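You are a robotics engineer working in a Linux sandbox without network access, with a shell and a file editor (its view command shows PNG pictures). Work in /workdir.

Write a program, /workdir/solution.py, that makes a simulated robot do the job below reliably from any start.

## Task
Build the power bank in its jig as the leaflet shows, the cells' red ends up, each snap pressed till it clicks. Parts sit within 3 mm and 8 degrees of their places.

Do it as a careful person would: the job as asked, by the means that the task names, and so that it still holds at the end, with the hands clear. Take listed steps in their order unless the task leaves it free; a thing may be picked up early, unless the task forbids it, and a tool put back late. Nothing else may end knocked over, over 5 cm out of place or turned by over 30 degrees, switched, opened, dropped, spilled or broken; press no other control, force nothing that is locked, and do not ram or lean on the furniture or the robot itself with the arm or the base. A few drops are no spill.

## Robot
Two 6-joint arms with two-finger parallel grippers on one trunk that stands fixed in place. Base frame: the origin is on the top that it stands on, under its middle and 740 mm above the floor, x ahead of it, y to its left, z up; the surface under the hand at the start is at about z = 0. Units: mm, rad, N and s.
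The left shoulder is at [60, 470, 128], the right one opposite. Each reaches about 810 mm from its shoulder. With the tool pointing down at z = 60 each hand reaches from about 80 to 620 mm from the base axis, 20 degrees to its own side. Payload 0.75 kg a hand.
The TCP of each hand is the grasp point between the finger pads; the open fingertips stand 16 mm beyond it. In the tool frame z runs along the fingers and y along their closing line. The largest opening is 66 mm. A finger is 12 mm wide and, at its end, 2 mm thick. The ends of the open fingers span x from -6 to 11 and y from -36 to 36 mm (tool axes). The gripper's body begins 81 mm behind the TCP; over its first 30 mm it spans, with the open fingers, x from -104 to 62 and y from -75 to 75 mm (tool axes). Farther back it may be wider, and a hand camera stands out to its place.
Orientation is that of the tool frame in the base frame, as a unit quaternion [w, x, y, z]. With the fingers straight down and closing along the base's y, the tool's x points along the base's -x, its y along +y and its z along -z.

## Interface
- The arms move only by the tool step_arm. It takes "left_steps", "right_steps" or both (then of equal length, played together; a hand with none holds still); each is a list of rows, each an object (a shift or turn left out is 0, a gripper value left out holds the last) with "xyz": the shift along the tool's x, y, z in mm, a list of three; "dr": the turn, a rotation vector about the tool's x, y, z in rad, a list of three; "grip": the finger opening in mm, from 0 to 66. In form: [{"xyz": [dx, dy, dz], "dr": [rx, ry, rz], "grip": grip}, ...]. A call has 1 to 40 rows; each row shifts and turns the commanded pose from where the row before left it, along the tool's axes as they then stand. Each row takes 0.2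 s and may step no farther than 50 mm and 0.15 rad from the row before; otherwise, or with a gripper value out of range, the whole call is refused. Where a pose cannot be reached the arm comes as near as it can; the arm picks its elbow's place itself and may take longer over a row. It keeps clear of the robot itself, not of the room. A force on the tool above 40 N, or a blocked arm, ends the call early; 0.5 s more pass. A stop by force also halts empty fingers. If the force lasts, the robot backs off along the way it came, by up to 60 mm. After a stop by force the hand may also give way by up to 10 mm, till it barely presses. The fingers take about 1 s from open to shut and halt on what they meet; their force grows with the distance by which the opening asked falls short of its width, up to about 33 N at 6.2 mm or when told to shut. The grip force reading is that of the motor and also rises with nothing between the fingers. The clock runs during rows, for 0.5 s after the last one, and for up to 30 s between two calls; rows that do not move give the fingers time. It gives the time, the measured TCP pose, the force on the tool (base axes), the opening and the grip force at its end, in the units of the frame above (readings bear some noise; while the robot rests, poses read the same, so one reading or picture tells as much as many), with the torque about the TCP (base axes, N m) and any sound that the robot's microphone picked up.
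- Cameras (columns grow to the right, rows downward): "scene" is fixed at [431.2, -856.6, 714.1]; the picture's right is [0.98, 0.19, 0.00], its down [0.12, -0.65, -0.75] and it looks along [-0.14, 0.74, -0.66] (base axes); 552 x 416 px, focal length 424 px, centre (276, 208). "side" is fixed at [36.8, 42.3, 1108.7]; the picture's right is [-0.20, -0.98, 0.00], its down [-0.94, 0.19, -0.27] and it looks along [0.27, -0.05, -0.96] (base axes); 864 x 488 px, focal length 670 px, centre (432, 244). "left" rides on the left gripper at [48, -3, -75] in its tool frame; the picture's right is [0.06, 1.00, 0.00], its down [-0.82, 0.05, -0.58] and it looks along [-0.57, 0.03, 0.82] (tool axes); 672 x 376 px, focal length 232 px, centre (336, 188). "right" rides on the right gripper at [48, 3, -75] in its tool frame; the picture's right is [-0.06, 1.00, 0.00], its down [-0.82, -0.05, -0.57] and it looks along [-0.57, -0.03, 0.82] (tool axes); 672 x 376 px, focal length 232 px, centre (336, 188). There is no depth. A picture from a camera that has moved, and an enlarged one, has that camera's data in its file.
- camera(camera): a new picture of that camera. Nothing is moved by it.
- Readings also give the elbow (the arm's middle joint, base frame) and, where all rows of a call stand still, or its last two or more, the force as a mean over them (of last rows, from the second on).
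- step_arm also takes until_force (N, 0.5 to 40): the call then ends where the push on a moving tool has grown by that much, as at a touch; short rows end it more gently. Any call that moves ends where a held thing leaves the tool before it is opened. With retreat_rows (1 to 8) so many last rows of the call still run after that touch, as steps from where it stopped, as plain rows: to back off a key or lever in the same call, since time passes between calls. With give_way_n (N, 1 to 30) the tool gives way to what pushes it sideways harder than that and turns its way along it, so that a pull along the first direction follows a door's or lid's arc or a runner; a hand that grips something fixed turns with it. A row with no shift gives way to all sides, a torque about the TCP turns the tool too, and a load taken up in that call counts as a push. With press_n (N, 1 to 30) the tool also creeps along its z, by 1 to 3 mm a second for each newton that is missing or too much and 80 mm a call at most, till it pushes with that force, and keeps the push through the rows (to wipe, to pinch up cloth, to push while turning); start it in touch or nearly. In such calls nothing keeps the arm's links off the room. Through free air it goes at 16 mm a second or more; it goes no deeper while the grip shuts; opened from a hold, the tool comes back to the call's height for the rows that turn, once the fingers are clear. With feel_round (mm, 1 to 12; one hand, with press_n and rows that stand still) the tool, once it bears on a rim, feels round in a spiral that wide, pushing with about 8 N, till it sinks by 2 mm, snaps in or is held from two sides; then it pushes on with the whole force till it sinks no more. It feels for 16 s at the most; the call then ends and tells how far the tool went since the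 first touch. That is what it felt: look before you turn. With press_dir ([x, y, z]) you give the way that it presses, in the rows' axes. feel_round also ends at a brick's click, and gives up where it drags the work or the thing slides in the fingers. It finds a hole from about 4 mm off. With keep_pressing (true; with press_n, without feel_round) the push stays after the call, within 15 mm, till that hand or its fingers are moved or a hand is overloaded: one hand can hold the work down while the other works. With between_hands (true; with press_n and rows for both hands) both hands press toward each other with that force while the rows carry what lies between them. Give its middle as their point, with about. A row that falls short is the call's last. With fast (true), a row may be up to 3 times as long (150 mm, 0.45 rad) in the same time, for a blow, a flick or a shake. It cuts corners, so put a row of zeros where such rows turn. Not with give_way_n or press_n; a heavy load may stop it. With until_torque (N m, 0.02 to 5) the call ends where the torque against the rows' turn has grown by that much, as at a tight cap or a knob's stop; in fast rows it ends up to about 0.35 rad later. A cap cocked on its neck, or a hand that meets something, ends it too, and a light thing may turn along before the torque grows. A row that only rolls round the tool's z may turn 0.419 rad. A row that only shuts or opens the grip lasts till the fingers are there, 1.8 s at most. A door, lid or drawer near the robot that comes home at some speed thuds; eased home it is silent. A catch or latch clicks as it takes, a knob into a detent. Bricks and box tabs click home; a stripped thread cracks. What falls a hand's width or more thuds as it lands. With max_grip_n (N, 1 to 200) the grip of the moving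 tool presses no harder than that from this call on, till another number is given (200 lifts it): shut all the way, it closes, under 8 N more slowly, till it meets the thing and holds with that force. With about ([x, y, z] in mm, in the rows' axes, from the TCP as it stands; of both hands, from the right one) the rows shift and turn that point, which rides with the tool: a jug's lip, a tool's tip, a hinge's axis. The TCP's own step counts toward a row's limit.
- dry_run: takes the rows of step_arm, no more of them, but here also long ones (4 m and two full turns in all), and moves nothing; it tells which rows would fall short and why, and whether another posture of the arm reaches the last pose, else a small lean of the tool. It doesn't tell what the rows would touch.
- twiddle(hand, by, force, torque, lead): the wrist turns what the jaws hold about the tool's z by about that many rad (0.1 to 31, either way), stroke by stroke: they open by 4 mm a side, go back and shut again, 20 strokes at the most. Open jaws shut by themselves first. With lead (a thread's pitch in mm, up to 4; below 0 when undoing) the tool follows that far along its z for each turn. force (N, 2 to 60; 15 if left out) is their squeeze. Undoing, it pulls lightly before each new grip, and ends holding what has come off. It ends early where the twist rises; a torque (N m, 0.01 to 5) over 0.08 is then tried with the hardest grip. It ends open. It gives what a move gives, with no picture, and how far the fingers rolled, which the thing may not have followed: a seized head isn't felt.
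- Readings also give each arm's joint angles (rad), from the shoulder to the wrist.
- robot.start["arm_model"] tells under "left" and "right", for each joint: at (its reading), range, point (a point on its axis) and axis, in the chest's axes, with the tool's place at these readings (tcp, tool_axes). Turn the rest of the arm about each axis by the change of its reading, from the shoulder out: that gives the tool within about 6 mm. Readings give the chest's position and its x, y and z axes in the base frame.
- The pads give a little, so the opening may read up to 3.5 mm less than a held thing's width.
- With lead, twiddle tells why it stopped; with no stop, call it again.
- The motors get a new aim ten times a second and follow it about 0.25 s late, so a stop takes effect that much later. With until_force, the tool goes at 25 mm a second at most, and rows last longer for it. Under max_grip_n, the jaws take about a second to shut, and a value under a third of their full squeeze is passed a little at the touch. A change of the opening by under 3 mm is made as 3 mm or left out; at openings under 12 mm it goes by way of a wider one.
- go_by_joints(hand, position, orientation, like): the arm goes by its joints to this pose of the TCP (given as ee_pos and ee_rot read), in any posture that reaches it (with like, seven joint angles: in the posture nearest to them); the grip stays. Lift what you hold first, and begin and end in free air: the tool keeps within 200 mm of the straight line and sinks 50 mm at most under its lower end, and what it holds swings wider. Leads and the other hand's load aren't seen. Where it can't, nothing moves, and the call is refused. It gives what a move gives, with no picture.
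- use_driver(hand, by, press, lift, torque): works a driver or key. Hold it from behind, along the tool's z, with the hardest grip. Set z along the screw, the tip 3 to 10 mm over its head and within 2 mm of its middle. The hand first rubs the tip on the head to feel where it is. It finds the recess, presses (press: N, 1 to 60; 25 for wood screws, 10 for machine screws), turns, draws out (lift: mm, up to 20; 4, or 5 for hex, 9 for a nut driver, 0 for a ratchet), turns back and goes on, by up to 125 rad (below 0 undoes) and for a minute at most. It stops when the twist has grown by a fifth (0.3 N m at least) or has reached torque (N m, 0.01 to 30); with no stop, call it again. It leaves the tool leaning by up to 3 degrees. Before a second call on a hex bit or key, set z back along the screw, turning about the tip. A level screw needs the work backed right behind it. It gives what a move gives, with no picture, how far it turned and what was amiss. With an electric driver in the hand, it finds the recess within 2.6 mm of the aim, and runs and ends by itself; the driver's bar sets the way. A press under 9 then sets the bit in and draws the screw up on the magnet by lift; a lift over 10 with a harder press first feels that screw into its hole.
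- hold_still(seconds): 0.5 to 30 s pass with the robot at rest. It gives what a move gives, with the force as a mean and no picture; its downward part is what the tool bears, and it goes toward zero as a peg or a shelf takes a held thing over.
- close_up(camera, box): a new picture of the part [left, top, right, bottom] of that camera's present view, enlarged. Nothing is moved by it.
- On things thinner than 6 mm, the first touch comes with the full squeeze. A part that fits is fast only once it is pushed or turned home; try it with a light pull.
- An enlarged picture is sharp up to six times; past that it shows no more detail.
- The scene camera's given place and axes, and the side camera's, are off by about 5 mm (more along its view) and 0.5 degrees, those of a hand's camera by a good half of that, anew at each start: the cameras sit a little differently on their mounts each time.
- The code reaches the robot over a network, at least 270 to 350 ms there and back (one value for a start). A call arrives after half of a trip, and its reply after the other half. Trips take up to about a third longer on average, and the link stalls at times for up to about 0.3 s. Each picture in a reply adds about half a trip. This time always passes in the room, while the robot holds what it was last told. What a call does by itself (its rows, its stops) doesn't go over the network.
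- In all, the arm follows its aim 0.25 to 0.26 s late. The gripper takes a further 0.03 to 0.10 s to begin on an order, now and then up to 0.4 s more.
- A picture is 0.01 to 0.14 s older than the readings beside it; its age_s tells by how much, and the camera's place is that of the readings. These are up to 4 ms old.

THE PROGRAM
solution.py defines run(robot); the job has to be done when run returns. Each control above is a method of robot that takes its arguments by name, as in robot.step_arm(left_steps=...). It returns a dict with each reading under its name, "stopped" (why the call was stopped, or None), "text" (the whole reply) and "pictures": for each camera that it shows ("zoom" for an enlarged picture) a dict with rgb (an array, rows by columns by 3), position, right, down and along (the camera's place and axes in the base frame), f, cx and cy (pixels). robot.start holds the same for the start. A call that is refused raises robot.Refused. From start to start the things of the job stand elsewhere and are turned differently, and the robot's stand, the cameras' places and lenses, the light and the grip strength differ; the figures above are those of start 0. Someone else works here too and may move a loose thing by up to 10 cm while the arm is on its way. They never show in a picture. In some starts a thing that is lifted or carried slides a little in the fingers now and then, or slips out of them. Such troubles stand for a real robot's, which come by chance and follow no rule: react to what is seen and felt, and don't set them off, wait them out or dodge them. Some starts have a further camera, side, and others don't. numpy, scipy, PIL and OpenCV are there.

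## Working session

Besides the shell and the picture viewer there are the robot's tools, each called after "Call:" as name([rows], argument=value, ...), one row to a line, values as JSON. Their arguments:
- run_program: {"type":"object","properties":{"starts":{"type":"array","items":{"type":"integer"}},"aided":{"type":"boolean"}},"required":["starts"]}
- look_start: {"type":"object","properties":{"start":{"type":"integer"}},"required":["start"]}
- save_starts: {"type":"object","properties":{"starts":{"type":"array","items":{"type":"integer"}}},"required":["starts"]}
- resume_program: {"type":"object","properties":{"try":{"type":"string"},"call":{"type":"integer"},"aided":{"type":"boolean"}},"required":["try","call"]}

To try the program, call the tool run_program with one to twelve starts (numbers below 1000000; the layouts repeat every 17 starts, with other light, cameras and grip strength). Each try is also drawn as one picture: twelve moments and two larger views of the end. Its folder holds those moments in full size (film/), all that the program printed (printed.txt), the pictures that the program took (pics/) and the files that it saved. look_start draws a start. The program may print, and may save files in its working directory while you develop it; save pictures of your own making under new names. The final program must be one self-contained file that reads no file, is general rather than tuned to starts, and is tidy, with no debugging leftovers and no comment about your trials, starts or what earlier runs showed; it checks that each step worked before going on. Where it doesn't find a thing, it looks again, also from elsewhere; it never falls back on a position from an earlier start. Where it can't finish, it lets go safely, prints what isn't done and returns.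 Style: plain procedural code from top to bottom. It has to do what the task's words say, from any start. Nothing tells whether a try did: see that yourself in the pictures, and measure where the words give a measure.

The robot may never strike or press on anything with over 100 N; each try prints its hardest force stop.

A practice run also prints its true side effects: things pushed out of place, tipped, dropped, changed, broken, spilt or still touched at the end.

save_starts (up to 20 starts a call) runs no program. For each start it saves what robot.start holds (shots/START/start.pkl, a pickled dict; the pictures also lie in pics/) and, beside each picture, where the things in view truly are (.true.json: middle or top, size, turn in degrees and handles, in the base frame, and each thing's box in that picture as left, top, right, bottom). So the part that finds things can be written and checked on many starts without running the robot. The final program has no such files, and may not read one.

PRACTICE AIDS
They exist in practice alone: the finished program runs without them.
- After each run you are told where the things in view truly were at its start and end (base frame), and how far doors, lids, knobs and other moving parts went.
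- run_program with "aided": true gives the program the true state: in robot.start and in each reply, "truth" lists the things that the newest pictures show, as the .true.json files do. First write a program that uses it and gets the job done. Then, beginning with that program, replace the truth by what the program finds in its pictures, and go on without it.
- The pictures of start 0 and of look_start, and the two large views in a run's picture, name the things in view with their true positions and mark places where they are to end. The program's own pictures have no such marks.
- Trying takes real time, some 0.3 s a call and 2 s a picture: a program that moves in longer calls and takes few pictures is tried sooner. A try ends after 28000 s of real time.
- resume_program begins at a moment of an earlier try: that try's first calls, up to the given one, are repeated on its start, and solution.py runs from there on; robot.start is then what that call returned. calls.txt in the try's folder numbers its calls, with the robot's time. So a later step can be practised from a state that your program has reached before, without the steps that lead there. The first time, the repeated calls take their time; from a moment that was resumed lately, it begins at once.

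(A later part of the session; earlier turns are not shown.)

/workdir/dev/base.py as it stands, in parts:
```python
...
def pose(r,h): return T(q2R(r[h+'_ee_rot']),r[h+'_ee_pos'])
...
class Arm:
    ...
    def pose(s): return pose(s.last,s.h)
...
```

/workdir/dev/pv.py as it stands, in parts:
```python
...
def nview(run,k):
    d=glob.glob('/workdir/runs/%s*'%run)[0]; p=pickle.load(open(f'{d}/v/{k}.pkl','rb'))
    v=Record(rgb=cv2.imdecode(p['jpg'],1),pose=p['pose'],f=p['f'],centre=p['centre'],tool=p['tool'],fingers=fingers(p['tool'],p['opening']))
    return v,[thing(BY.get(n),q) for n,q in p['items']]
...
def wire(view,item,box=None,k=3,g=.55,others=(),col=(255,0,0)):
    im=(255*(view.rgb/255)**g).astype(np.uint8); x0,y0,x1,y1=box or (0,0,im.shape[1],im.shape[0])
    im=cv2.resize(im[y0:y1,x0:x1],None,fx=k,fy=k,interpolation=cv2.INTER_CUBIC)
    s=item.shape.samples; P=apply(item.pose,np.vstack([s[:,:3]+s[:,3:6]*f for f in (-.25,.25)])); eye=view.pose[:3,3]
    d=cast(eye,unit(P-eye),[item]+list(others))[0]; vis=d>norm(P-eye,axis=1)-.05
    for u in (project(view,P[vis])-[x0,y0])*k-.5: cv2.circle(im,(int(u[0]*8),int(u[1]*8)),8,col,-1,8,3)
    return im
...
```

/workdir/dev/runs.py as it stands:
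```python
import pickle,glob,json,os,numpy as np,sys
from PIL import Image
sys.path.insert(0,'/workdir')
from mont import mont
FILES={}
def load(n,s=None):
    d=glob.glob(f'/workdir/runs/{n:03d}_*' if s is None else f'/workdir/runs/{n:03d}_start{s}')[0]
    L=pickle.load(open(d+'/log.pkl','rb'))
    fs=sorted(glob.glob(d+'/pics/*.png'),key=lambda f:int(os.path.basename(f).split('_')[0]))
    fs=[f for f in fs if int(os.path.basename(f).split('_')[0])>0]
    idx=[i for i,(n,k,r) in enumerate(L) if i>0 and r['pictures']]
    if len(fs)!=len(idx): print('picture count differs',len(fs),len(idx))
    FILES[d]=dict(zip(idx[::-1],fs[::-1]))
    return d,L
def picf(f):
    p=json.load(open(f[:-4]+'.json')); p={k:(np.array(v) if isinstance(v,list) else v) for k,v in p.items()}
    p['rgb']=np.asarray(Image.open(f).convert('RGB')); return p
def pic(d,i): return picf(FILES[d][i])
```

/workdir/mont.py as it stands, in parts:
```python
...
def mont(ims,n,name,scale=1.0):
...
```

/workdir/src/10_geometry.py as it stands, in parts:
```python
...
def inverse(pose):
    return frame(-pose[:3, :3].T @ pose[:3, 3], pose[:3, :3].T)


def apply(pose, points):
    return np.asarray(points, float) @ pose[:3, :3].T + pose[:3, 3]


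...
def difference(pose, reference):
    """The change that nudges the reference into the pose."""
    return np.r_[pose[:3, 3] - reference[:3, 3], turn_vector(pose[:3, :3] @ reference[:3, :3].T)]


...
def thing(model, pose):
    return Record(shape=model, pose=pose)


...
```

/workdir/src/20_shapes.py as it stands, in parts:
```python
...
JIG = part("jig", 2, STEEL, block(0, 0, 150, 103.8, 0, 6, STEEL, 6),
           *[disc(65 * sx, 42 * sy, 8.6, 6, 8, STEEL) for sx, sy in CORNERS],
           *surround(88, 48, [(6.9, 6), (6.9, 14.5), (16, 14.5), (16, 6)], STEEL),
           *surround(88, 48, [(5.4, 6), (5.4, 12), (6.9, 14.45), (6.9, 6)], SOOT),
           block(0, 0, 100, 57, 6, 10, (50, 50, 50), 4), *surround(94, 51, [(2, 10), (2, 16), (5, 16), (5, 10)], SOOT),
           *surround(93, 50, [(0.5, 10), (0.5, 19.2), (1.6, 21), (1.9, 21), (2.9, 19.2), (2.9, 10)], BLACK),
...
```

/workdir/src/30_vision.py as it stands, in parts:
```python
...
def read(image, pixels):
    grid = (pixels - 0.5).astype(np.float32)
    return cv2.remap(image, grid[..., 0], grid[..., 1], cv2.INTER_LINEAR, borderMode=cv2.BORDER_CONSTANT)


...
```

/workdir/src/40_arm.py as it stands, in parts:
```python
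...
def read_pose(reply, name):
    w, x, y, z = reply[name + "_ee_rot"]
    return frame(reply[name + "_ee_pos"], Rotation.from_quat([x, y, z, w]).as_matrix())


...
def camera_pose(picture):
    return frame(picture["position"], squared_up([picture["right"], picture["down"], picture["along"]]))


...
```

View /workdir/view/a.png

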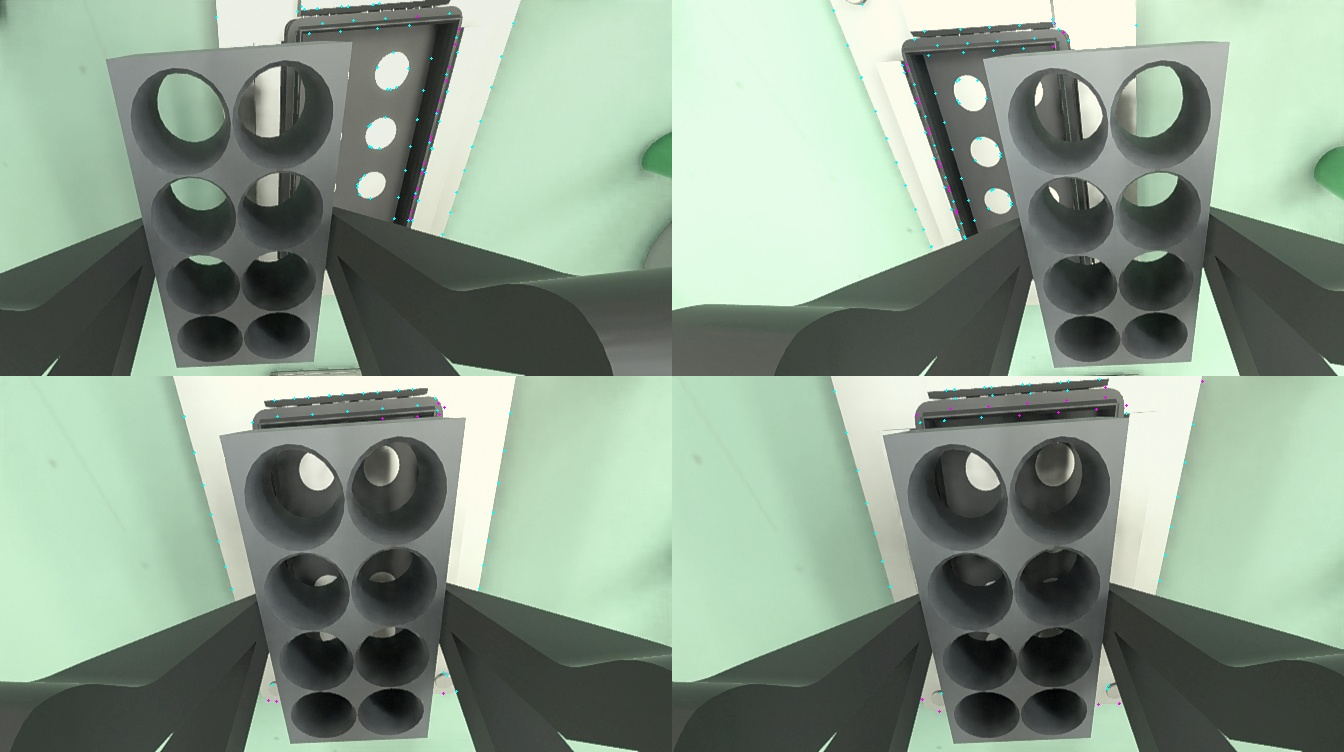

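```bash
cd /workdir && cat > /tmp/a.py <<'E'
__name__='x'
exec(open('/workdir/dev/pv.py').read())
jig=thing(JIG,nview('017',20)[1][0].pose)
ims=[]
for k in (21,4,5):
    v,it=nview('017',k); print(difference(inverse(jig.pose)@it[0].pose,np.eye(4))*[1,1,1,57.3,57.3,57.3], apply(inverse(jig.pose),v.pose[:3,3]))
    ims.append(wire(v,jig,(180,0,520,130),3.9,.5,[it[0]]))
mont(ims,1,'view/a.png',1)
d,L=load(17,20)
for t in L[0][2].get('truth',[]): print(t)
print(open('/workdir/start0/pics/000_side.true.json').read()[:1500] if os.path.exists('/workdir/start0/pics/000_side.true.json') else '')
E
OPENBLAS_NUM_THREADS=1 python3 /tmp/a.py; grep -h -A6 'lower cell' shots/3/pics/*side*.true.json | head -30
```

```text
[  0.88   2.01  21.02  -0.38  -0.2  179.95] [ 47.18   1.43 124.13]
[ -0.95  48.23  50.84  -0.38  -0.69 179.77] [ 45.73  46.92 153.71]
[  -0.16  -41.56   49.79    0.58    0.93 -179.88] [ 46.27 -42.94 152.79]

{"time_s": 0.0, "things": [{"name": "round cell", "centre": [74.0, -43.0, 33.0], "size": [18.0, 18.0, 65.0], "yaw": -25.0, "tilt": 0, "foot_top_z": [0.0, 65.0], "box": [441, 328, 452, 340]}, {"name": "round cell", "centre": [285.0, 246.0, 33.0], "size": [18.0, 18.0, 65.0], "yaw": -76.0, "tilt": 0, "foot_top_z": [0.0, 65.0], "box": [302, 181, 318, 200]}, {"name": "round cell", "centre": [343.0, 215.0, 33.0], "size": [18.0, 18.0, 65.0], "yaw": 156.0, "tilt": 0, "foot_top_z": [0.0, 65.0], "box": [326, 153, 341, 173]}, {"name": "round cell", "centre": [410.0, 284.0, 33.0], "size": [18.0, 18.0, 65.0], "yaw": -147.0, "tilt": 0, "foot_top_z": [0.0, 65.0], "box": [298, 119, 313, 134]}, {"name": "round cell", "centre": [342.0, 145.0, 33.0], "size": [18.0, 18.0, 65.0], "yaw": -58.0, "tilt": 0, "foot_top_z": [0.0, 65.0], "box": [364, 160, 377, 180]}, {"name": "round cell", "centre":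 [75.0, 280.0, 33.0], "size": [18.0, 18.0, 65.0], "yaw": -18.0, "tilt": 0, "foot_top_z": [0.0, 65.0], "box": [256, 293, 276, 307]}, {"name": "round cell", "centre": [86.0, 150.0, 33.0], "size": [18.0, 18.0, 65.0], "yaw": 118.0, "tilt": 0, "foot_top_z": [0.0, 65.0], "box": [332, 300, 347, 314]}, {"name": "round cell", "centre": [107.0, -123.0, 33.0], "size": [18.0, 18.0, 65.0], "yaw": 145.0, "tilt": 0, "foot_top_z": [0.0, 65.0], "box": [487, 317, 501, 330]}, {"name": "lower cell spacer", "centre": [325.0, -37.0, 13.0], "size": [90.0, 47.0, 26.0], "yaw": 104.0, "tilt": 0, "foot_top_z": [0.0, 26.0], "box": [441, 184, 492, 215]}, {"name": "upper cell spacer", "centre": [300.0, 371.0, 11.0], "size": [90.0, 47.0, 22.0], "yaw": 117.0, "tilt": 0, "foot_top_z": [0.0, 23.0], "box": [222, 156, 277, 195]}, {"name": "contact plate", "centre": [266.0, -216.0, 14.0], "size": [88.0, 44.0, 5.0], "yaw": -90.0, "tilt": 0, "foot_top_z": [12.0, 17.0], "box": [532, 231, 577, 263]}, {"name": "charging circuit", "centre": [125.0, -200.0, 8.0], "size": [60.0, 40.0, 15.0], "yaw": 29.0, "tilt": 0, "foot_top_z": [0.0, 15.0], "box": [521, 304, 553, 342]}, {"name": "charge display", "centre": [192.0, -184.0, 18.0], "size": [24.0, 16.0, 11.0], "yaw": -90.0, "tilt": 0, "foot_top_z": [12.0, 23.0], "box": [528, 278, 543, 289]}, {"name": "torch emitter", "centre": [192.0, -234.0, 18.0], "size": [12.0, 12.0, 11.0], "yaw": -90.0, "tilt": 0, "foot_top_z": [12.0, 23.0], "box": [559, 285, 567, 292]}, {"name": "blue sleeve", "centre": [413.0, -410.0, 28.0], "size": [100.0, 57.0, 84.0], "yaw": 31.0, "tilt": 90, "foot_top_z": [0.0, 57.0], "box": [640, 150, 715, 223]}, {"name": "top cap", "centre": [361.0, -160.0, 8.0], "size": [100.0, 57.0, 15.0], "yaw": -101.0, "tilt": 0, "foot_top_z": [0.0, 15.0], "box": [505,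 175, 554, 216]}]}
```

View /workdir/view/a.png

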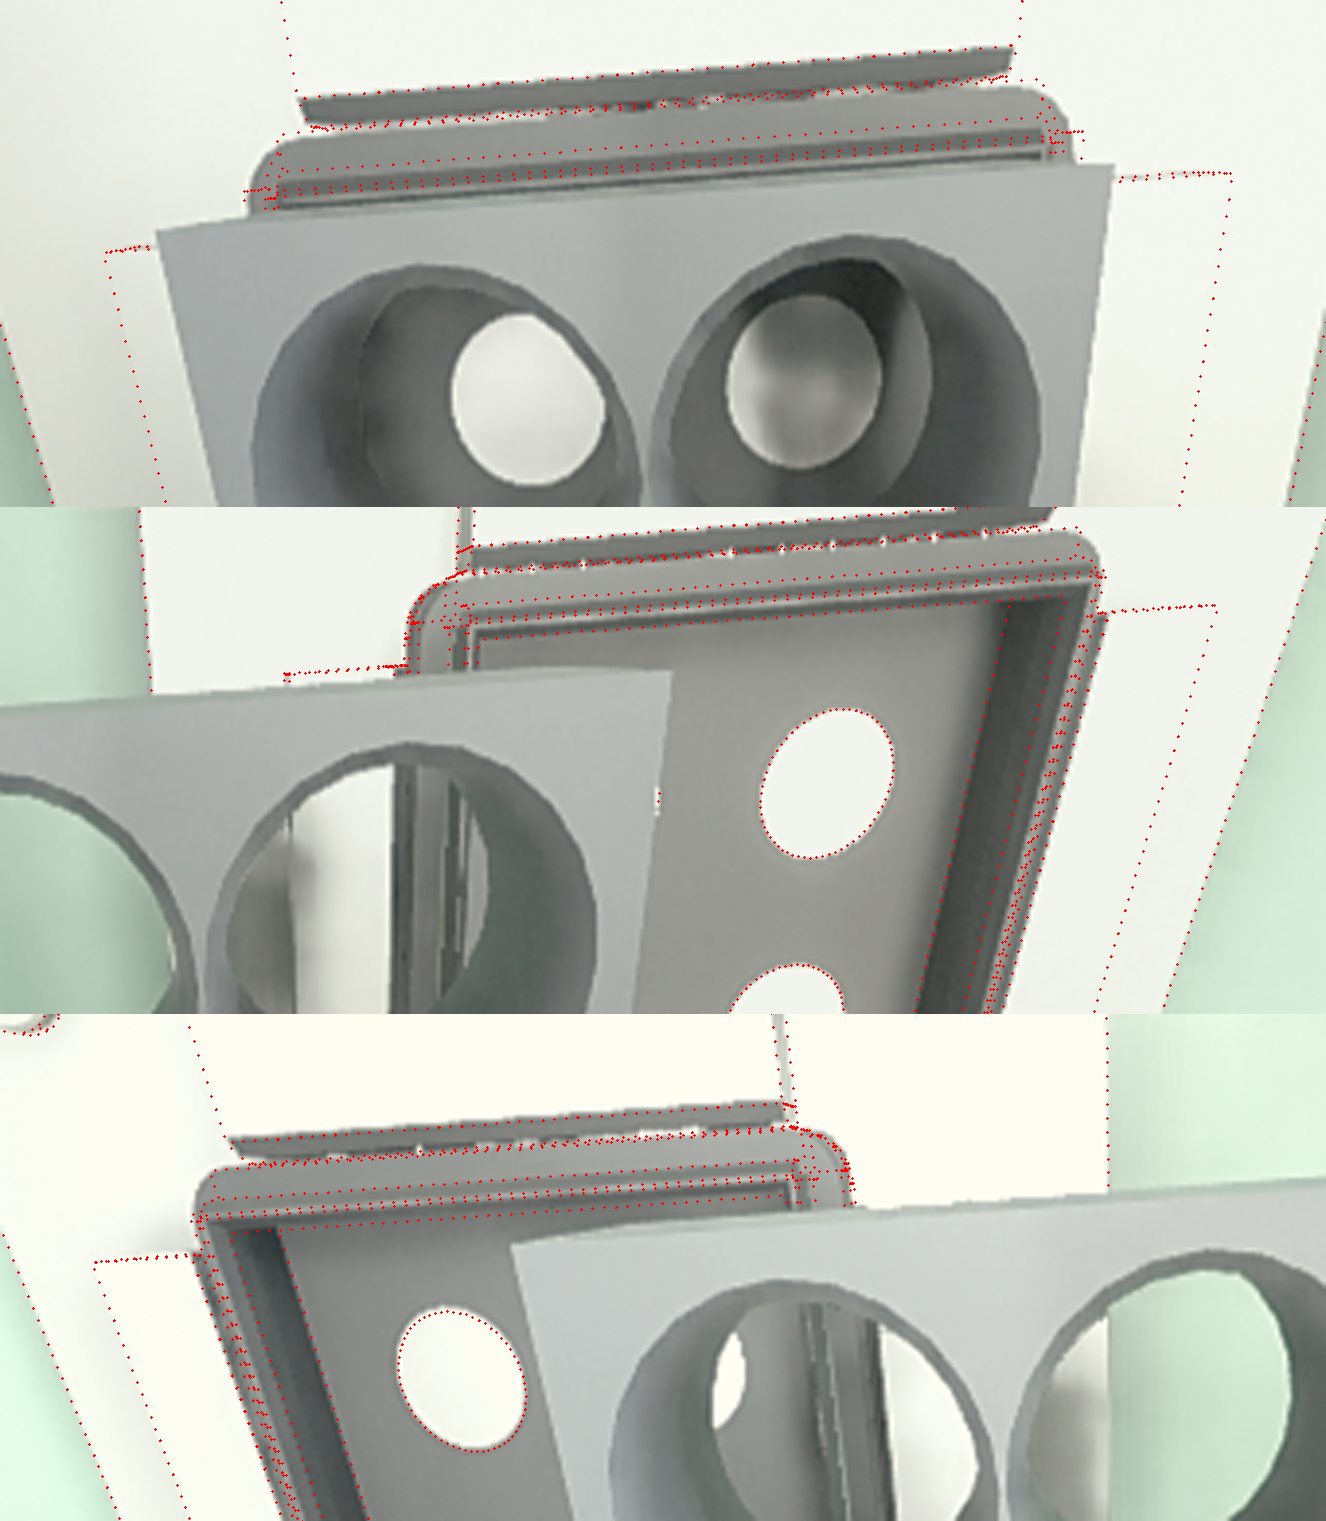

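```bash
cd /workdir && cat > /tmp/a.py <<'E'
exec(open('/workdir/dev/vis.py').read())
d,L=load(12,20); st=L[0][2]
print([k for k in L[65][2]]); print(L[65][2]['text'])
for h in ('left','right'):
    m0=inverse(read_pose(st,h))@camera_pose(st['pictures'][h]); print(h,m0[:3,3])
    last=st
    for i,(n,k,r) in enumerate(L):
        if n=='close_up' and k['camera']==h:
            e=difference(inverse(read_pose(last,h))@camera_pose(r['pictures']['zoom']),m0); print(i,e[:3],e[3:]*1000,r['pictures']['zoom'].get('age_s'))
        elif h+'_ee_pos' in r: last=r
E
OPENBLAS_NUM_THREADS=1 python3 /tmp/a.py
```

```text
['stopped', 'text', '1.72 times; it has an f, cx and cy of its own', 'truth', 'pictures', 'tag', 'wall']
1.72 times; it has an f, cx and cy of its own
left [ 46.75  -2.19 -75.84]
5 [ 0.42  0.21 -0.22] [0.43 1.63 0.53] 0.076
7 [ 0.32 -0.15 -0.29] [0.2  0.45 1.28] 0.094
9 [-0.05 -0.58 -0.3 ] [-0.73 -0.03 -0.62] 0.096
11 [ 0.05 -0.73 -0.24] [0.29 1.36 0.56] 0.081
13 [ 0.18 -1.05  0.04] [-0.83 -0.29  1.72] 0.09
15 [ 0.37 -1.2   0.16] [-0.89  0.94 -0.16] 0.082
17 [ 0.68 -1.18  0.15] [-0.09  0.16  0.25] 0.09
35 [ 0.92  0.1  -0.1 ] [-0.6   2.75  0.01] 0.093
37 [0.72 0.31 0.04] [-1.05  0.18  2.22] 0.077
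39 [ 1.24 -0.18 -0.06] [-2.02  1.56  0.01] 0.084
41 [ 0.15 -0.57 -0.21] [-1.28  0.67  0.75] 0.085
43 [ 0.57 -1.39 -0.14] [ 1.1   1.63 -0.16] 0.096
45 [ 1.58 -0.6   0.17] [-0.31  2.41  0.31] 0.074
47 [ 0.84  0.07 -0.12] [-2.03  0.8  -0.19] 0.079
right [ 46.35   3.5  -75.27]
20 [-0.12 -0.21 -0.03] [ 0.13 -0.87  0.69] 0.091
22 [ 0.26 -0.08 -0.23] [0.32 0.28 1.8 ] 0.097
24 [0.43 0.15 0.18] [ 0.91 -0.68  0.55] 0.109
26 [ 0.89  0.56 -0.09] [-0.48  1.15 -0.5 ] 0.077
28 [0.56 0.89 0.34] [0.4 1.7 1.7] 0.089
30 [1.43 0.6  0.38] [-1.18  0.86  1.09] 0.098
32 [1.7  0.55 0.25] [0.44 2.7  0.22] 0.1
50 [ 0.43 -1.64  0.28] [1.88 0.06 0.29] 0.106
52 [ 1.17 -2.19 -0.02] [ 0.43  0.37 -1.12] 0.086
54 [-0.21 -0.85  0.42] [-0.13 -1.42  2.12] 0.082
56 [ 2.29 -1.35  0.68] [0.7  0.99 1.15] 0.082
58 [2.6  0.02 0.7 ] [-0.15  0.41  1.03] 0.077
60 [ 0.06  0.4  -0.08] [0.1  0.35 1.04] 0.084
62 [ 0.5  -1.45  0.49] [3.   0.49 0.7 ] 0.104
65 [ 0.2  -0.71  0.24] [-1.74 -1.23 -0.8 ] 0.099
67 [ 0.76 -1.68  0.15] [1.76 1.22 1.02] 0.108
71 [ 0.86 -1.9   0.16] [ 0.89  1.88 -0.46] 0.103
75 [ 0.65 -1.84 -0.01] [0.38 1.52 2.31] 0.079
79 [ 1.08 -2.17 -0.25] [1.56 0.67 0.97] 0.091
81 [ 0.61 -1.73  0.28] [0.9  0.37 0.95] 0.109
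84 [ 0.7  -2.07  0.1 ] [0.71 2.77 1.22] 0.095
```

```bash
cd /workdir && ls -la . src dev && wc -l src/*.py dev/*.py
```

```text
.:
total 136
drwxr-xr-x 10 agent agent  4096 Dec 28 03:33 .
drwxr-xr-x 22 root  root   4096 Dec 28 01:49 ..
-rw-r--r--  1 agent agent   261 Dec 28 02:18 build.py
drwxr-xr-x  2 agent agent  4096 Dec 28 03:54 ck
drwxr-xr-x  3 agent agent  4096 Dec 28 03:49 dev
-rw-r--r--  1 agent agent   614 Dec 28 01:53 mont.py
-rw-r--r--  1 agent agent     0 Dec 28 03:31 notes.txt
drwxr-xr-x  2 agent agent  4096 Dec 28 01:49 pics
drwxr-xr-x 46 agent agent  4096 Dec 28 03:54 runs
drwxr-xr-x 19 agent agent  4096 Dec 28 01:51 shots
-rw-r--r--  1 agent agent 83239 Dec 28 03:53 solution.py
drwxr-xr-x  2 agent agent  4096 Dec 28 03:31 src
drwxr-xr-x  3 agent agent  4096 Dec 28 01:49 start0
drwxr-xr-x  2 agent agent  4096 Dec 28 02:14 view

dev:
total 164
drwxr-xr-x  3 agent agent  4096 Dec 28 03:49 .
drwxr-xr-x 10 agent agent  4096 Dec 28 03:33 ..
drwxr-xr-x  2 agent agent  4096 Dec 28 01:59 __pycache__
-rw-r--r--  1 agent agent  3787 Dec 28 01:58 base.py
-rw-r--r--  1 agent agent  2729 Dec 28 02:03 cal1.py
-rw-r--r--  1 agent agent 10465 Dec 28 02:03 cal6.pkl
-rw-r--r--  1 agent agent 33395 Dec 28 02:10 cal6b.pkl
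-rw-r--r--  1 agent agent  3339 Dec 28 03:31 dev.py
-rw-r--r--  1 agent agent  1524 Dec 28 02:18 e1.py
-rw-r--r--  1 agent agent  1280 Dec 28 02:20 e2.py
-rw-r--r--  1 agent agent   847 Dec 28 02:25 e3.py
-rw-r--r--  1 agent agent  1822 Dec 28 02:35 e4.py
-rw-r--r--  1 agent agent   355 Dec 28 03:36 e5.py
-rw-r--r--  1 agent agent  1036 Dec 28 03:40 e6.py
-rw-r--r--  1 agent agent  1562 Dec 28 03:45 e7.py
-rw-r--r--  1 agent agent  1719 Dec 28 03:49 e8.py
-rw-r--r--  1 agent agent   589 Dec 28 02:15 g0.py
-rw-r--r--  1 agent agent  1402 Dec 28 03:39 lags.py
-rw-r--r--  1 agent agent   365 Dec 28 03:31 m1.py
-rw-r--r--  1 agent agent  3248 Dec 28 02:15 p6.pkl
-rw-r--r--  1 agent agent  2965 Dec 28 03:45 pv.py
-rw-r--r--  1 agent agent  1264 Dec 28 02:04 rect.py
-rw-r--r--  1 agent agent   873 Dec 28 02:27 runs.py
-rw-r--r--  1 agent agent  2967 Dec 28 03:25 s0.py
-rw-r--r--  1 agent agent   463 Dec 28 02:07 t1.py
-rw-r--r--  1 agent agent  2718 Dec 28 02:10 t2.py
-rw-r--r--  1 agent agent  1987 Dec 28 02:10 t3.py
-rw-r--r--  1 agent agent  1443 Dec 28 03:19 t4.py
-rw-r--r--  1 agent agent   923 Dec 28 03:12 t5.py
-rw-r--r--  1 agent agent  1550 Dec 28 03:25 t6.py
-rw-r--r--  1 agent agent  3288 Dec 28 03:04 vis.py

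src:
total 104
drwxr-xr-x  2 agent agent  4096 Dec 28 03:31 .
drwxr-xr-x 10 agent agent  4096 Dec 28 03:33 ..
-rw-r--r--  1 agent agent  7902 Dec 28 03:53 10_geometry.py
-rw-r--r--  1 agent agent  6257 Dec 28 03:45 20_shapes.py
-rw-r--r--  1 agent agent  9217 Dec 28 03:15 30_vision.py
-rw-r--r--  1 agent agent 11574 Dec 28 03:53 40_arm.py
-rw-r--r--  1 agent agent  2370 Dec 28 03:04 50_eyes.py
-rw-r--r--  1 agent agent  3648 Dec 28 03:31 52_calibrate.py
-rw-r--r--  1 agent agent 11767 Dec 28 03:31 55_find.py
-rw-r--r--  1 agent agent  5068 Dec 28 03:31 58_survey.py
-rw-r--r--  1 agent agent  5128 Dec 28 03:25 60_space.py
-rw-r--r--  1 agent agent  6744 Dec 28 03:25 65_plan.py
-rw-r--r--  1 agent agent  7919 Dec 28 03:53 70_handle.py
-rw-r--r--  1 agent agent  1930 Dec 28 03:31 80_job.py
   216 src/10_geometry.py
    85 src/20_shapes.py
   170 src/30_vision.py
   265 src/40_arm.py
    46 src/50_eyes.py
    70 src/52_calibrate.py
   204 src/55_find.py
   110 src/58_survey.py
   106 src/60_space.py
   124 src/65_plan.py
   153 src/70_handle.py
    35 src/80_job.py
    77 dev/base.py
    48 dev/cal1.py
    53 dev/dev.py
    26 dev/e1.py
    24 dev/e2.py
    17 dev/e3.py
    30 dev/e4.py
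     6 dev/e5.py
    13 dev/e6.py
    24 dev/e7.py
    24 dev/e8.py
     8 dev/g0.py
    20 dev/lags.py
     9 dev/m1.py
    38 dev/pv.py
    22 dev/rect.py
    18 dev/runs.py
    50 dev/s0.py
     8 dev/t1.py
    42 dev/t2.py
    29 dev/t3.py
    19 dev/t4.py
    13 dev/t5.py
    20 dev/t6.py
    50 dev/vis.py
  2272 total
```

```bash
cd /workdir && cat src/00*.py src/10*.py src/20*.py
```

```text
import math

import cv2
import numpy as np
from scipy.optimize import least_squares
from scipy.spatial import ConvexHull
from scipy.spatial.transform import Rotation

cv2.setNumThreads(1)


class Record:
    """A bundle of named values."""

    def __init__(self, **fields):
        vars(self).update(fields)


class Setback(Exception):
    """A step did not go as planned."""


# ---------------------------------------------------------------- poses (4 x 4, mm and rad)

DEG = math.pi / 180
X, Y, Z = np.eye(3)
DOWN = np.diag([-1.0, 1.0, -1.0])
norm = np.linalg.norm


def turn(vector):
    return cv2.Rodrigues(np.asarray(vector, float))[0]


def turn_vector(rotation):
    return Rotation.from_matrix(rotation).as_rotvec()


def frame(position=(0, 0, 0), rotation=None):
    pose = np.eye(4)
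    pose[:3, 3] = position
    if rotation is not None:
        pose[:3, :3] = rotation
    return pose


def flat(x, y, z, yaw=0.0):
    return frame((x, y, z), turn(Z * yaw))


def inverse(pose):
    return frame(-pose[:3, :3].T @ pose[:3, 3], pose[:3, :3].T)


def apply(pose, points):
    return np.asarray(points, float) @ pose[:3, :3].T + pose[:3, 3]


def nudge(pose, change):
    """The pose shifted and turned about its own origin, along the outer axes."""
    return frame(pose[:3, 3] + change[:3], turn(change[3:]) @ pose[:3, :3])


def difference(pose, reference):
    """The change that nudges the reference into the pose."""
    return np.r_[pose[:3, 3] - reference[:3, 3], turn_vector(pose[:3, :3] @ reference[:3, :3].T)]


def raised(pose, height):
    return frame(pose[:3, 3] + Z * height, pose[:3, :3])


def yaw_of(pose):
    return math.atan2(pose[1, 0], pose[0, 0])


def tilt_of(pose):
    return math.acos(np.clip(pose[2, 2], -1, 1))


def unit(vectors):
    return vectors / (norm(vectors, axis=-1, keepdims=True) + 1e-9)


def spread(shift, height, lean, yaw):
    """Standard deviations of a pose, given in mm and degrees."""
    return np.array([shift, shift, height, lean * DEG, lean * DEG, yaw * DEG])


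# ---------------------------------------------------------------- shapes made of convex solids

def solid(points, colour, spacing=2.0):
    """A convex solid with its planes and with sample points along its edges."""
    points = np.asarray(points, float)
    hull = ConvexHull(points)
    planes, plane_of = np.unique(np.round(hull.equations, 6), axis=0, return_inverse=True)
    printed = np.ptp(points[:, 2]) < 0.2
    samples = []
    for corners, neighbours, own in zip(hull.simplices, hull.neighbors, plane_of):
        for k, other in enumerate(plane_of[neighbours]):
            a, b = points[np.delete(corners, k)]
            sides = planes[[own, other], :3]
            if own >= other or (printed and sides[:, 2].max() < 0.9):
                continue
            count = max(1, round(norm(b - a) / spacing))
            for i in range(count):
                samples.append(np.r_[a + (b - a) * (i + 0.5) / count, (b - a) / count, sides.ravel()])
    middle = (points.max(0) + points.min(0)) / 2
    return Record(points=points, planes=planes, colour=np.array(colour, float), samples=np.array(samples),
                  middle=middle, radius=norm(points - middle, axis=1).max())


def prism(outline, bottom, top, colour):
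    return solid([(x, y, z) for x, y in outline for z in (bottom, top)], colour)


def block(x, y, length, width, bottom, top, colour, corner=0.0):
    angles = np.linspace(0, math.pi / 2, 5) if corner else [0.0]
    outline = [(x + sx * (length / 2 - corner + corner * math.cos(a)), y + sy * (width / 2 - corner + corner * math.sin(a)))
               for sx in (-1, 1) for sy in (-1, 1) for a in angles]
    return prism(outline, bottom, top, colour)


def disc(x, y, diameter, bottom, top, colour):
    count = 32 if diameter > 10 else 16
    radius = diameter / 2 / math.sqrt(math.cos(math.pi / count))
    angles = np.arange(count) * 2 * math.pi / count
    return prism(np.c_[x + radius * np.cos(angles), y + radius * np.sin(angles)], bottom, top, colour)


def wall(x, y, heading, length, section, colour):
    """A straight wall that lies from (x, y) toward the heading, with a section of (distance, height) points."""
    return solid(apply(flat(x, y, 0, heading * DEG), [(d, s * length / 2, z) for d, z in section for s in (-1, 1)]), colour)


def rib(x, y, heading, inner, length, z, colour):
    return wall(x, y, heading, length, np.add([(0, 0), (0, 0.3), (0.9, 1.8), (1.6, 1.8), (1.6, 0)], (inner + 0.3, z)), colour)


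def shape(*solids):
    points = np.vstack([s.points for s in solids])
    low, high = points.min(0), points.max(0)
    corners = np.array([(x, y, z) for x in (low[0], high[0]) for y in (low[1], high[1]) for z in (low[2], high[2])])
    return Record(solids=solids, samples=np.vstack([s.samples for s in solids]), low=low, high=high, corners=corners,
                  middle=(low + high) / 2, radius=norm(high - low) / 2)


def part(name, repeats, colour, *solids):
    """A named shape that looks the same so many times in a full turn about its z."""
    model = shape(*solids)
    model.name, model.repeats, model.colour = name, repeats, np.array(colour, float)
    return model


def joined(things, origin):
    """One shape for several things, in the axes of the given pose."""
    solids = []
    for item in things:
        pose = inverse(origin) @ item.pose
        for piece in item.shape.solids:
            samples = (piece.samples.reshape(-1, 4, 3) @ pose[:3, :3].T + np.outer([1, 0, 0, 0], pose[:3, 3])).reshape(-1, 12)
            solids.append(Record(points=apply(pose, piece.points), planes=piece.planes @ inverse(pose), colour=piece.colour,
                                 samples=samples, middle=apply(pose, piece.middle), radius=piece.radius))
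    return shape(*solids)


def resting(model, rotation):
    """The pose in which a shape, turned like this, lies on the table at the origin."""
    corners = model.corners @ rotation.T
    return frame(-np.r_[corners[:, :2].mean(0), corners[:, 2].min()], rotation)


def thing(model, pose):
    return Record(shape=model, pose=pose)


def middle_of(item):
    return apply(item.pose, item.shape.middle)


def corners_of(item):
    return apply(item.pose, item.shape.corners)


def turned(item, yaw):
    """The thing turned about the upright through its middle."""
    middle = middle_of(item)
    return thing(item.shape, frame(middle, turn(Z * yaw)) @ frame(-middle) @ item.pose)


def cast(origin, rays, things):
    """Distance, colour and owner of what each unit ray meets first; the table lies behind everything."""
    distance = np.full(len(rays), 1e4)
    colour = np.tile(np.array(TABLE, float), (len(rays), 1))
    owner = np.full(len(rays), -1)
    for number, item in enumerate(things):
        start = apply(inverse(item.pose), origin)
        local = rays @ item.pose[:3, :3]
        to_middle = item.shape.middle - start
        if (to_middle @ to_middle - (local @ to_middle) ** 2).min() > item.shape.radius ** 2:
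            continue
        for piece in item.shape.solids:
            to_middle = piece.middle - start
            near = np.flatnonzero(to_middle @ to_middle - (local @ to_middle) ** 2 < piece.radius ** 2)
            if not len(near):
                continue
            slope = local[near] @ piece.planes[:, :3].T + 1e-12
            reach = -(piece.planes[:, :3] @ start + piece.planes[:, 3]) / slope
            entries = np.where(slope < 0, reach, -1e9)
            enter, leave = entries.max(1), np.where(slope > 0, reach, 1e9).min(1)
            hit = (enter < leave) & (enter > 0) & (enter < distance[near])
            upward = piece.planes[entries[hit].argmax(1), :3] @ item.pose[2, :3]
            distance[near[hit]], owner[near[hit]] = enter[hit], number
            colour[near[hit]] = piece.colour * (0.62 + 0.38 * np.clip(upward, -0.3, 1))[:, None]
    return distance, colour, owner


# ---------------------------------------------------------------- the things of the job
# Each origin lies in the middle of the underside; x runs to the right of the leaflet's view from above.

TABLE, STEEL, WHITE, BLACK = (120, 155, 125), (175, 175, 172), (205, 202, 190), (28, 28, 28)
GREEN, RED, YELLOW, ORANGE = (45, 130, 62), (185, 52, 45), (200, 182, 78), (190, 100, 48)
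PORT, TEAL, PAD, NAVY = (45, 60, 165), (85, 115, 125), (55, 100, 140), (20, 65, 125)
BOARD, GREY, SOOT, CARD = (36, 92, 52), (66, 66, 70), (42, 42, 42), (160, 122, 70)
SOCKETS = [(21.5 * (i - 1.5), 21.5 * (j - 0.5)) for j in range(2) for i in range(4)]
CORNERS = [(sx, sy) for sx in (-1, 1) for sy in (-1, 1)]
SIDES = (-1, 1)
ROUND = 1000
QUARTERS = (0, 90, 180, 270)


def surround(length, width, section, colour):
    """Four walls round the footprint of the spacers."""
    return [wall(0, 0, heading, length if heading % 180 else width, np.add(section, (23.5 if heading % 180 else 45, 0)), colour)
            for heading in QUARTERS]


JIG = part("jig", 2, STEEL, block(0, 0, 150, 103.8, 0, 6, STEEL, 6),
           *[disc(65 * sx, 42 * sy, 8.6, 6, 8, STEEL) for sx, sy in CORNERS],
           *surround(88, 48, [(6.9, 6), (6.9, 14.5), (16, 14.5), (16, 6)], STEEL),
           *surround(88, 48, [(5.4, 6), (5.4, 12), (6.9, 14.45), (6.9, 6)], SOOT),
           block(0, 0, 100, 57, 6, 10, (50, 50, 50), 4), *surround(94, 51, [(2, 10), (2, 16), (5, 16), (5, 10)], SOOT),
           *surround(93, 50, [(0.5, 10), (0.5, 19.2), (1.6, 21), (1.9, 21), (2.9, 19.2), (2.9, 10)], BLACK),
           *[disc(x, y, 12, 10, 10.1, STEEL) for x, y in SOCKETS])
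LOWER = part("lower spacer", 2, SOOT, block(0, 0, 90, 47, 0, 26, GREY),
             *[disc(x, y, 20.9, 26, 26.05, BLACK) for x, y in SOCKETS])
CELL = part("cell", ROUND, GREEN, disc(0, 0, 18.3, 0, 64.5, GREEN), disc(0, 0, 18.4, 57, 60, (150, 55, 30)),
            disc(0, 0, 14.5, 64.5, 64.6, WHITE), disc(0, 0, 7, 64.6, 65, (150, 150, 148)))
UPPER = part("upper spacer", 2, ORANGE, block(0, 0, 90, 47, 0, 15, ORANGE),
             *[disc(x, y, 6.2, 15, 15.05, STEEL) for x, y in SOCKETS], *[disc(39 * s, 0, 5, 15, 21, ORANGE) for s in SIDES])
PLATE = part("contact plate", 2, YELLOW, block(0, 0, 88, 44, 0, 3, YELLOW),
             *[block(0, 10.75 * s, 68, 6, 3, 3.05, (150, 148, 145)) for s in SIDES],
             *[disc(39 * s, 0, 6.6, 3, 3.05, (90, 85, 75)) for s in SIDES],
             *[rib(0, 17 * s, heading, 30, 6, 3, BLACK) for s in SIDES for heading in (0, 180)],
             *[rib(27 * s, 0, heading, 20, 6, 3, BLACK) for s in SIDES for heading in (90, 270)])
CIRCUIT = part("charging circuit", 1, BOARD, block(0, 0, 60, 40, 0, 2.2, BOARD),
               *[block(-19, 9 * s, 13.8, 7, 2.2, 14.7, (50, 85, 60)) for s in SIDES],
               *[block(-19, 9 * s, 13.8, 7, 14.7, 14.75, STEEL) for s in SIDES],
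               *[block(-19, 9 * s, 12, 5.3, 14.75, 14.8, PORT) for s in SIDES],
               block(-2.4, -12.5, 8.5, 8.5, 2.2, 6.3, (72, 72, 72)),
               *[rib(13, 7, heading, 12, 16, 2.2, BLACK) for heading in (0, 180)],
               *[rib(13 + 9 * s, 7, heading, 8, 6, 2.2, BLACK) for s in SIDES for heading in (90, 270)],
               *[rib(19, -12, heading, 6, 12, 2.2, BLACK) for heading in QUARTERS])
DISPLAY = part("charge display", 1, (50, 58, 60), block(0, 0, 24, 16, 0, 11, WHITE, 1),
               block(0, 0, 22, 14, 11, 11.05, BLACK), block(7.2, -2, 3, 4, 11.05, 11.1, TEAL),
               *[block(x, 0, 5.2, 8.6, 11.05, 11.1, (62, 80, 86), 2) for x in (-5.5, 1)])
EMITTER = part("torch emitter", ROUND, (210, 198, 85), disc(0, 0, 12, 0, 11, STEEL), disc(0, 0, 10, 11, 11.05, (210, 198, 85)))
SLEEVE = part("sleeve", 2, NAVY, *[block(0, 27.75 * s, 100, 1.5, 0, 84, NAVY) for s in SIDES],
              *[block(49.25 * s, 0, 1.5, 57, 0, 84, NAVY) for s in SIDES])
CAP = part("top cap", 1, SOOT, block(0, 0, 94.6, 51.6, 0, 7, BLACK), block(0, 0, 100, 57, 7, 15, SOOT, 2),
           *[block(-19, 9 * s, 15.2, 8.2, 15.1, 15.2, STEEL) for s in SIDES],
           *[block(-19, 9 * s, 12.4, 5.8, 15.2, 15.3, PORT) for s in SIDES],
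           block(13, 7, 24, 16, 15.1, 15.2, TEAL, 2), disc(19, -12, 11, 15.1, 15.2, (210, 198, 85)),
           *[rib(36, 0, heading, 6.5, 13, 15, SOOT) for heading in QUARTERS])
KNOB = part("red knob", ROUND, RED, disc(0, 0, 13, 0, 7, RED))

TRAY = part("tray", 1, STEEL, block(0, 0, 222, 132, 0, 3, STEEL, 6), block(60, 36.3, 76, 35, 3, 12, PAD),
            block(72.5, -37.7, 50, 30, 3, 12, PAD), block(-59.6, 36, 66, 28, 3, 12, PAD), block(-90.3, -38, 17, 11, 3, 12, PAD),
            block(-40.3, -38, 8.4, 8.4, 3, 12, PAD), block(4.8, -38, 9, 9, 3, 12, PAD))
TRAY.samples = np.vstack([piece.samples for piece in TRAY.solids[:3]])
RACK = part("rack", 2, WHITE, block(0, 0, 186, 85, 0, 19, WHITE),
            *[disc(46.7 * (i - 1.5), 23.35 * s, 19.2, 19, 19.05, (110, 108, 100)) for i in range(4) for s in SIDES])
LEAFLET = part("leaflet", 1, WHITE, solid([(211 * s, y, z) for s in SIDES for y, z in ((0, 0), (150, 259), (153, 0))], WHITE))
CARTON = part("carton", 2, CARD, block(0, 0, 220, 160, 0, 130, CARD))
ARM_BASE = part("arm base", 1, SOOT, disc(0, 0, 236, 0, 6, SOOT), disc(0, 0, 160, 6, 90, SOOT), disc(0, 0, 170, 90, 170, SOOT))
MAST = part("mast", 1, GREY, disc(0, 0, 104, 0, 45, GREY), block(0, 0, 70, 70, 45, 105, GREY),
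            *[solid([(36 - 0.364 * z + 26 * sx, 26 * sy, z) for z in (low, low + 70) for sx, sy in CORNERS], GREY, 20)
              for low in range(100, 600, 70)])

# One finger, in the tool's axes with the jaws shut; the other is its mirror image.
WEDGE = [(9.5, 0, 16), (9.6, 1.5, 16), (-0.2, 0, 16), (-0.2, 1.5, 16),
         (24.5, 7.6, -57.6), (24, 36.2, -57.6), (-28.1, 8.1, -57.6), (-24, 36.2, -57.6)]
KNUCKLE = [(16 + 10.5 * math.cos(a), y, -49 + 10.5 * math.sin(a)) for a in np.arange(12) * math.pi / 6 for y in (7, 29)]
SLIDE = [(x, y, z) for x in (-25, 22) for y in (7.5, 33) for z in (-57.6, -80)]
FINGERS = {side: shape(*[solid(np.array(points) * [1, side, 1], (30, 35, 30)) for points in (WEDGE, KNUCKLE, SLIDE)])
           for side in SIDES}
TIP = np.array([4.6, 0, 16])


def fingers(tool, opening):
    return [thing(FINGERS[side], tool @ frame(Y * side * opening / 2)) for side in SIDES]cat: 'src/00*.py': No such file or directory
```

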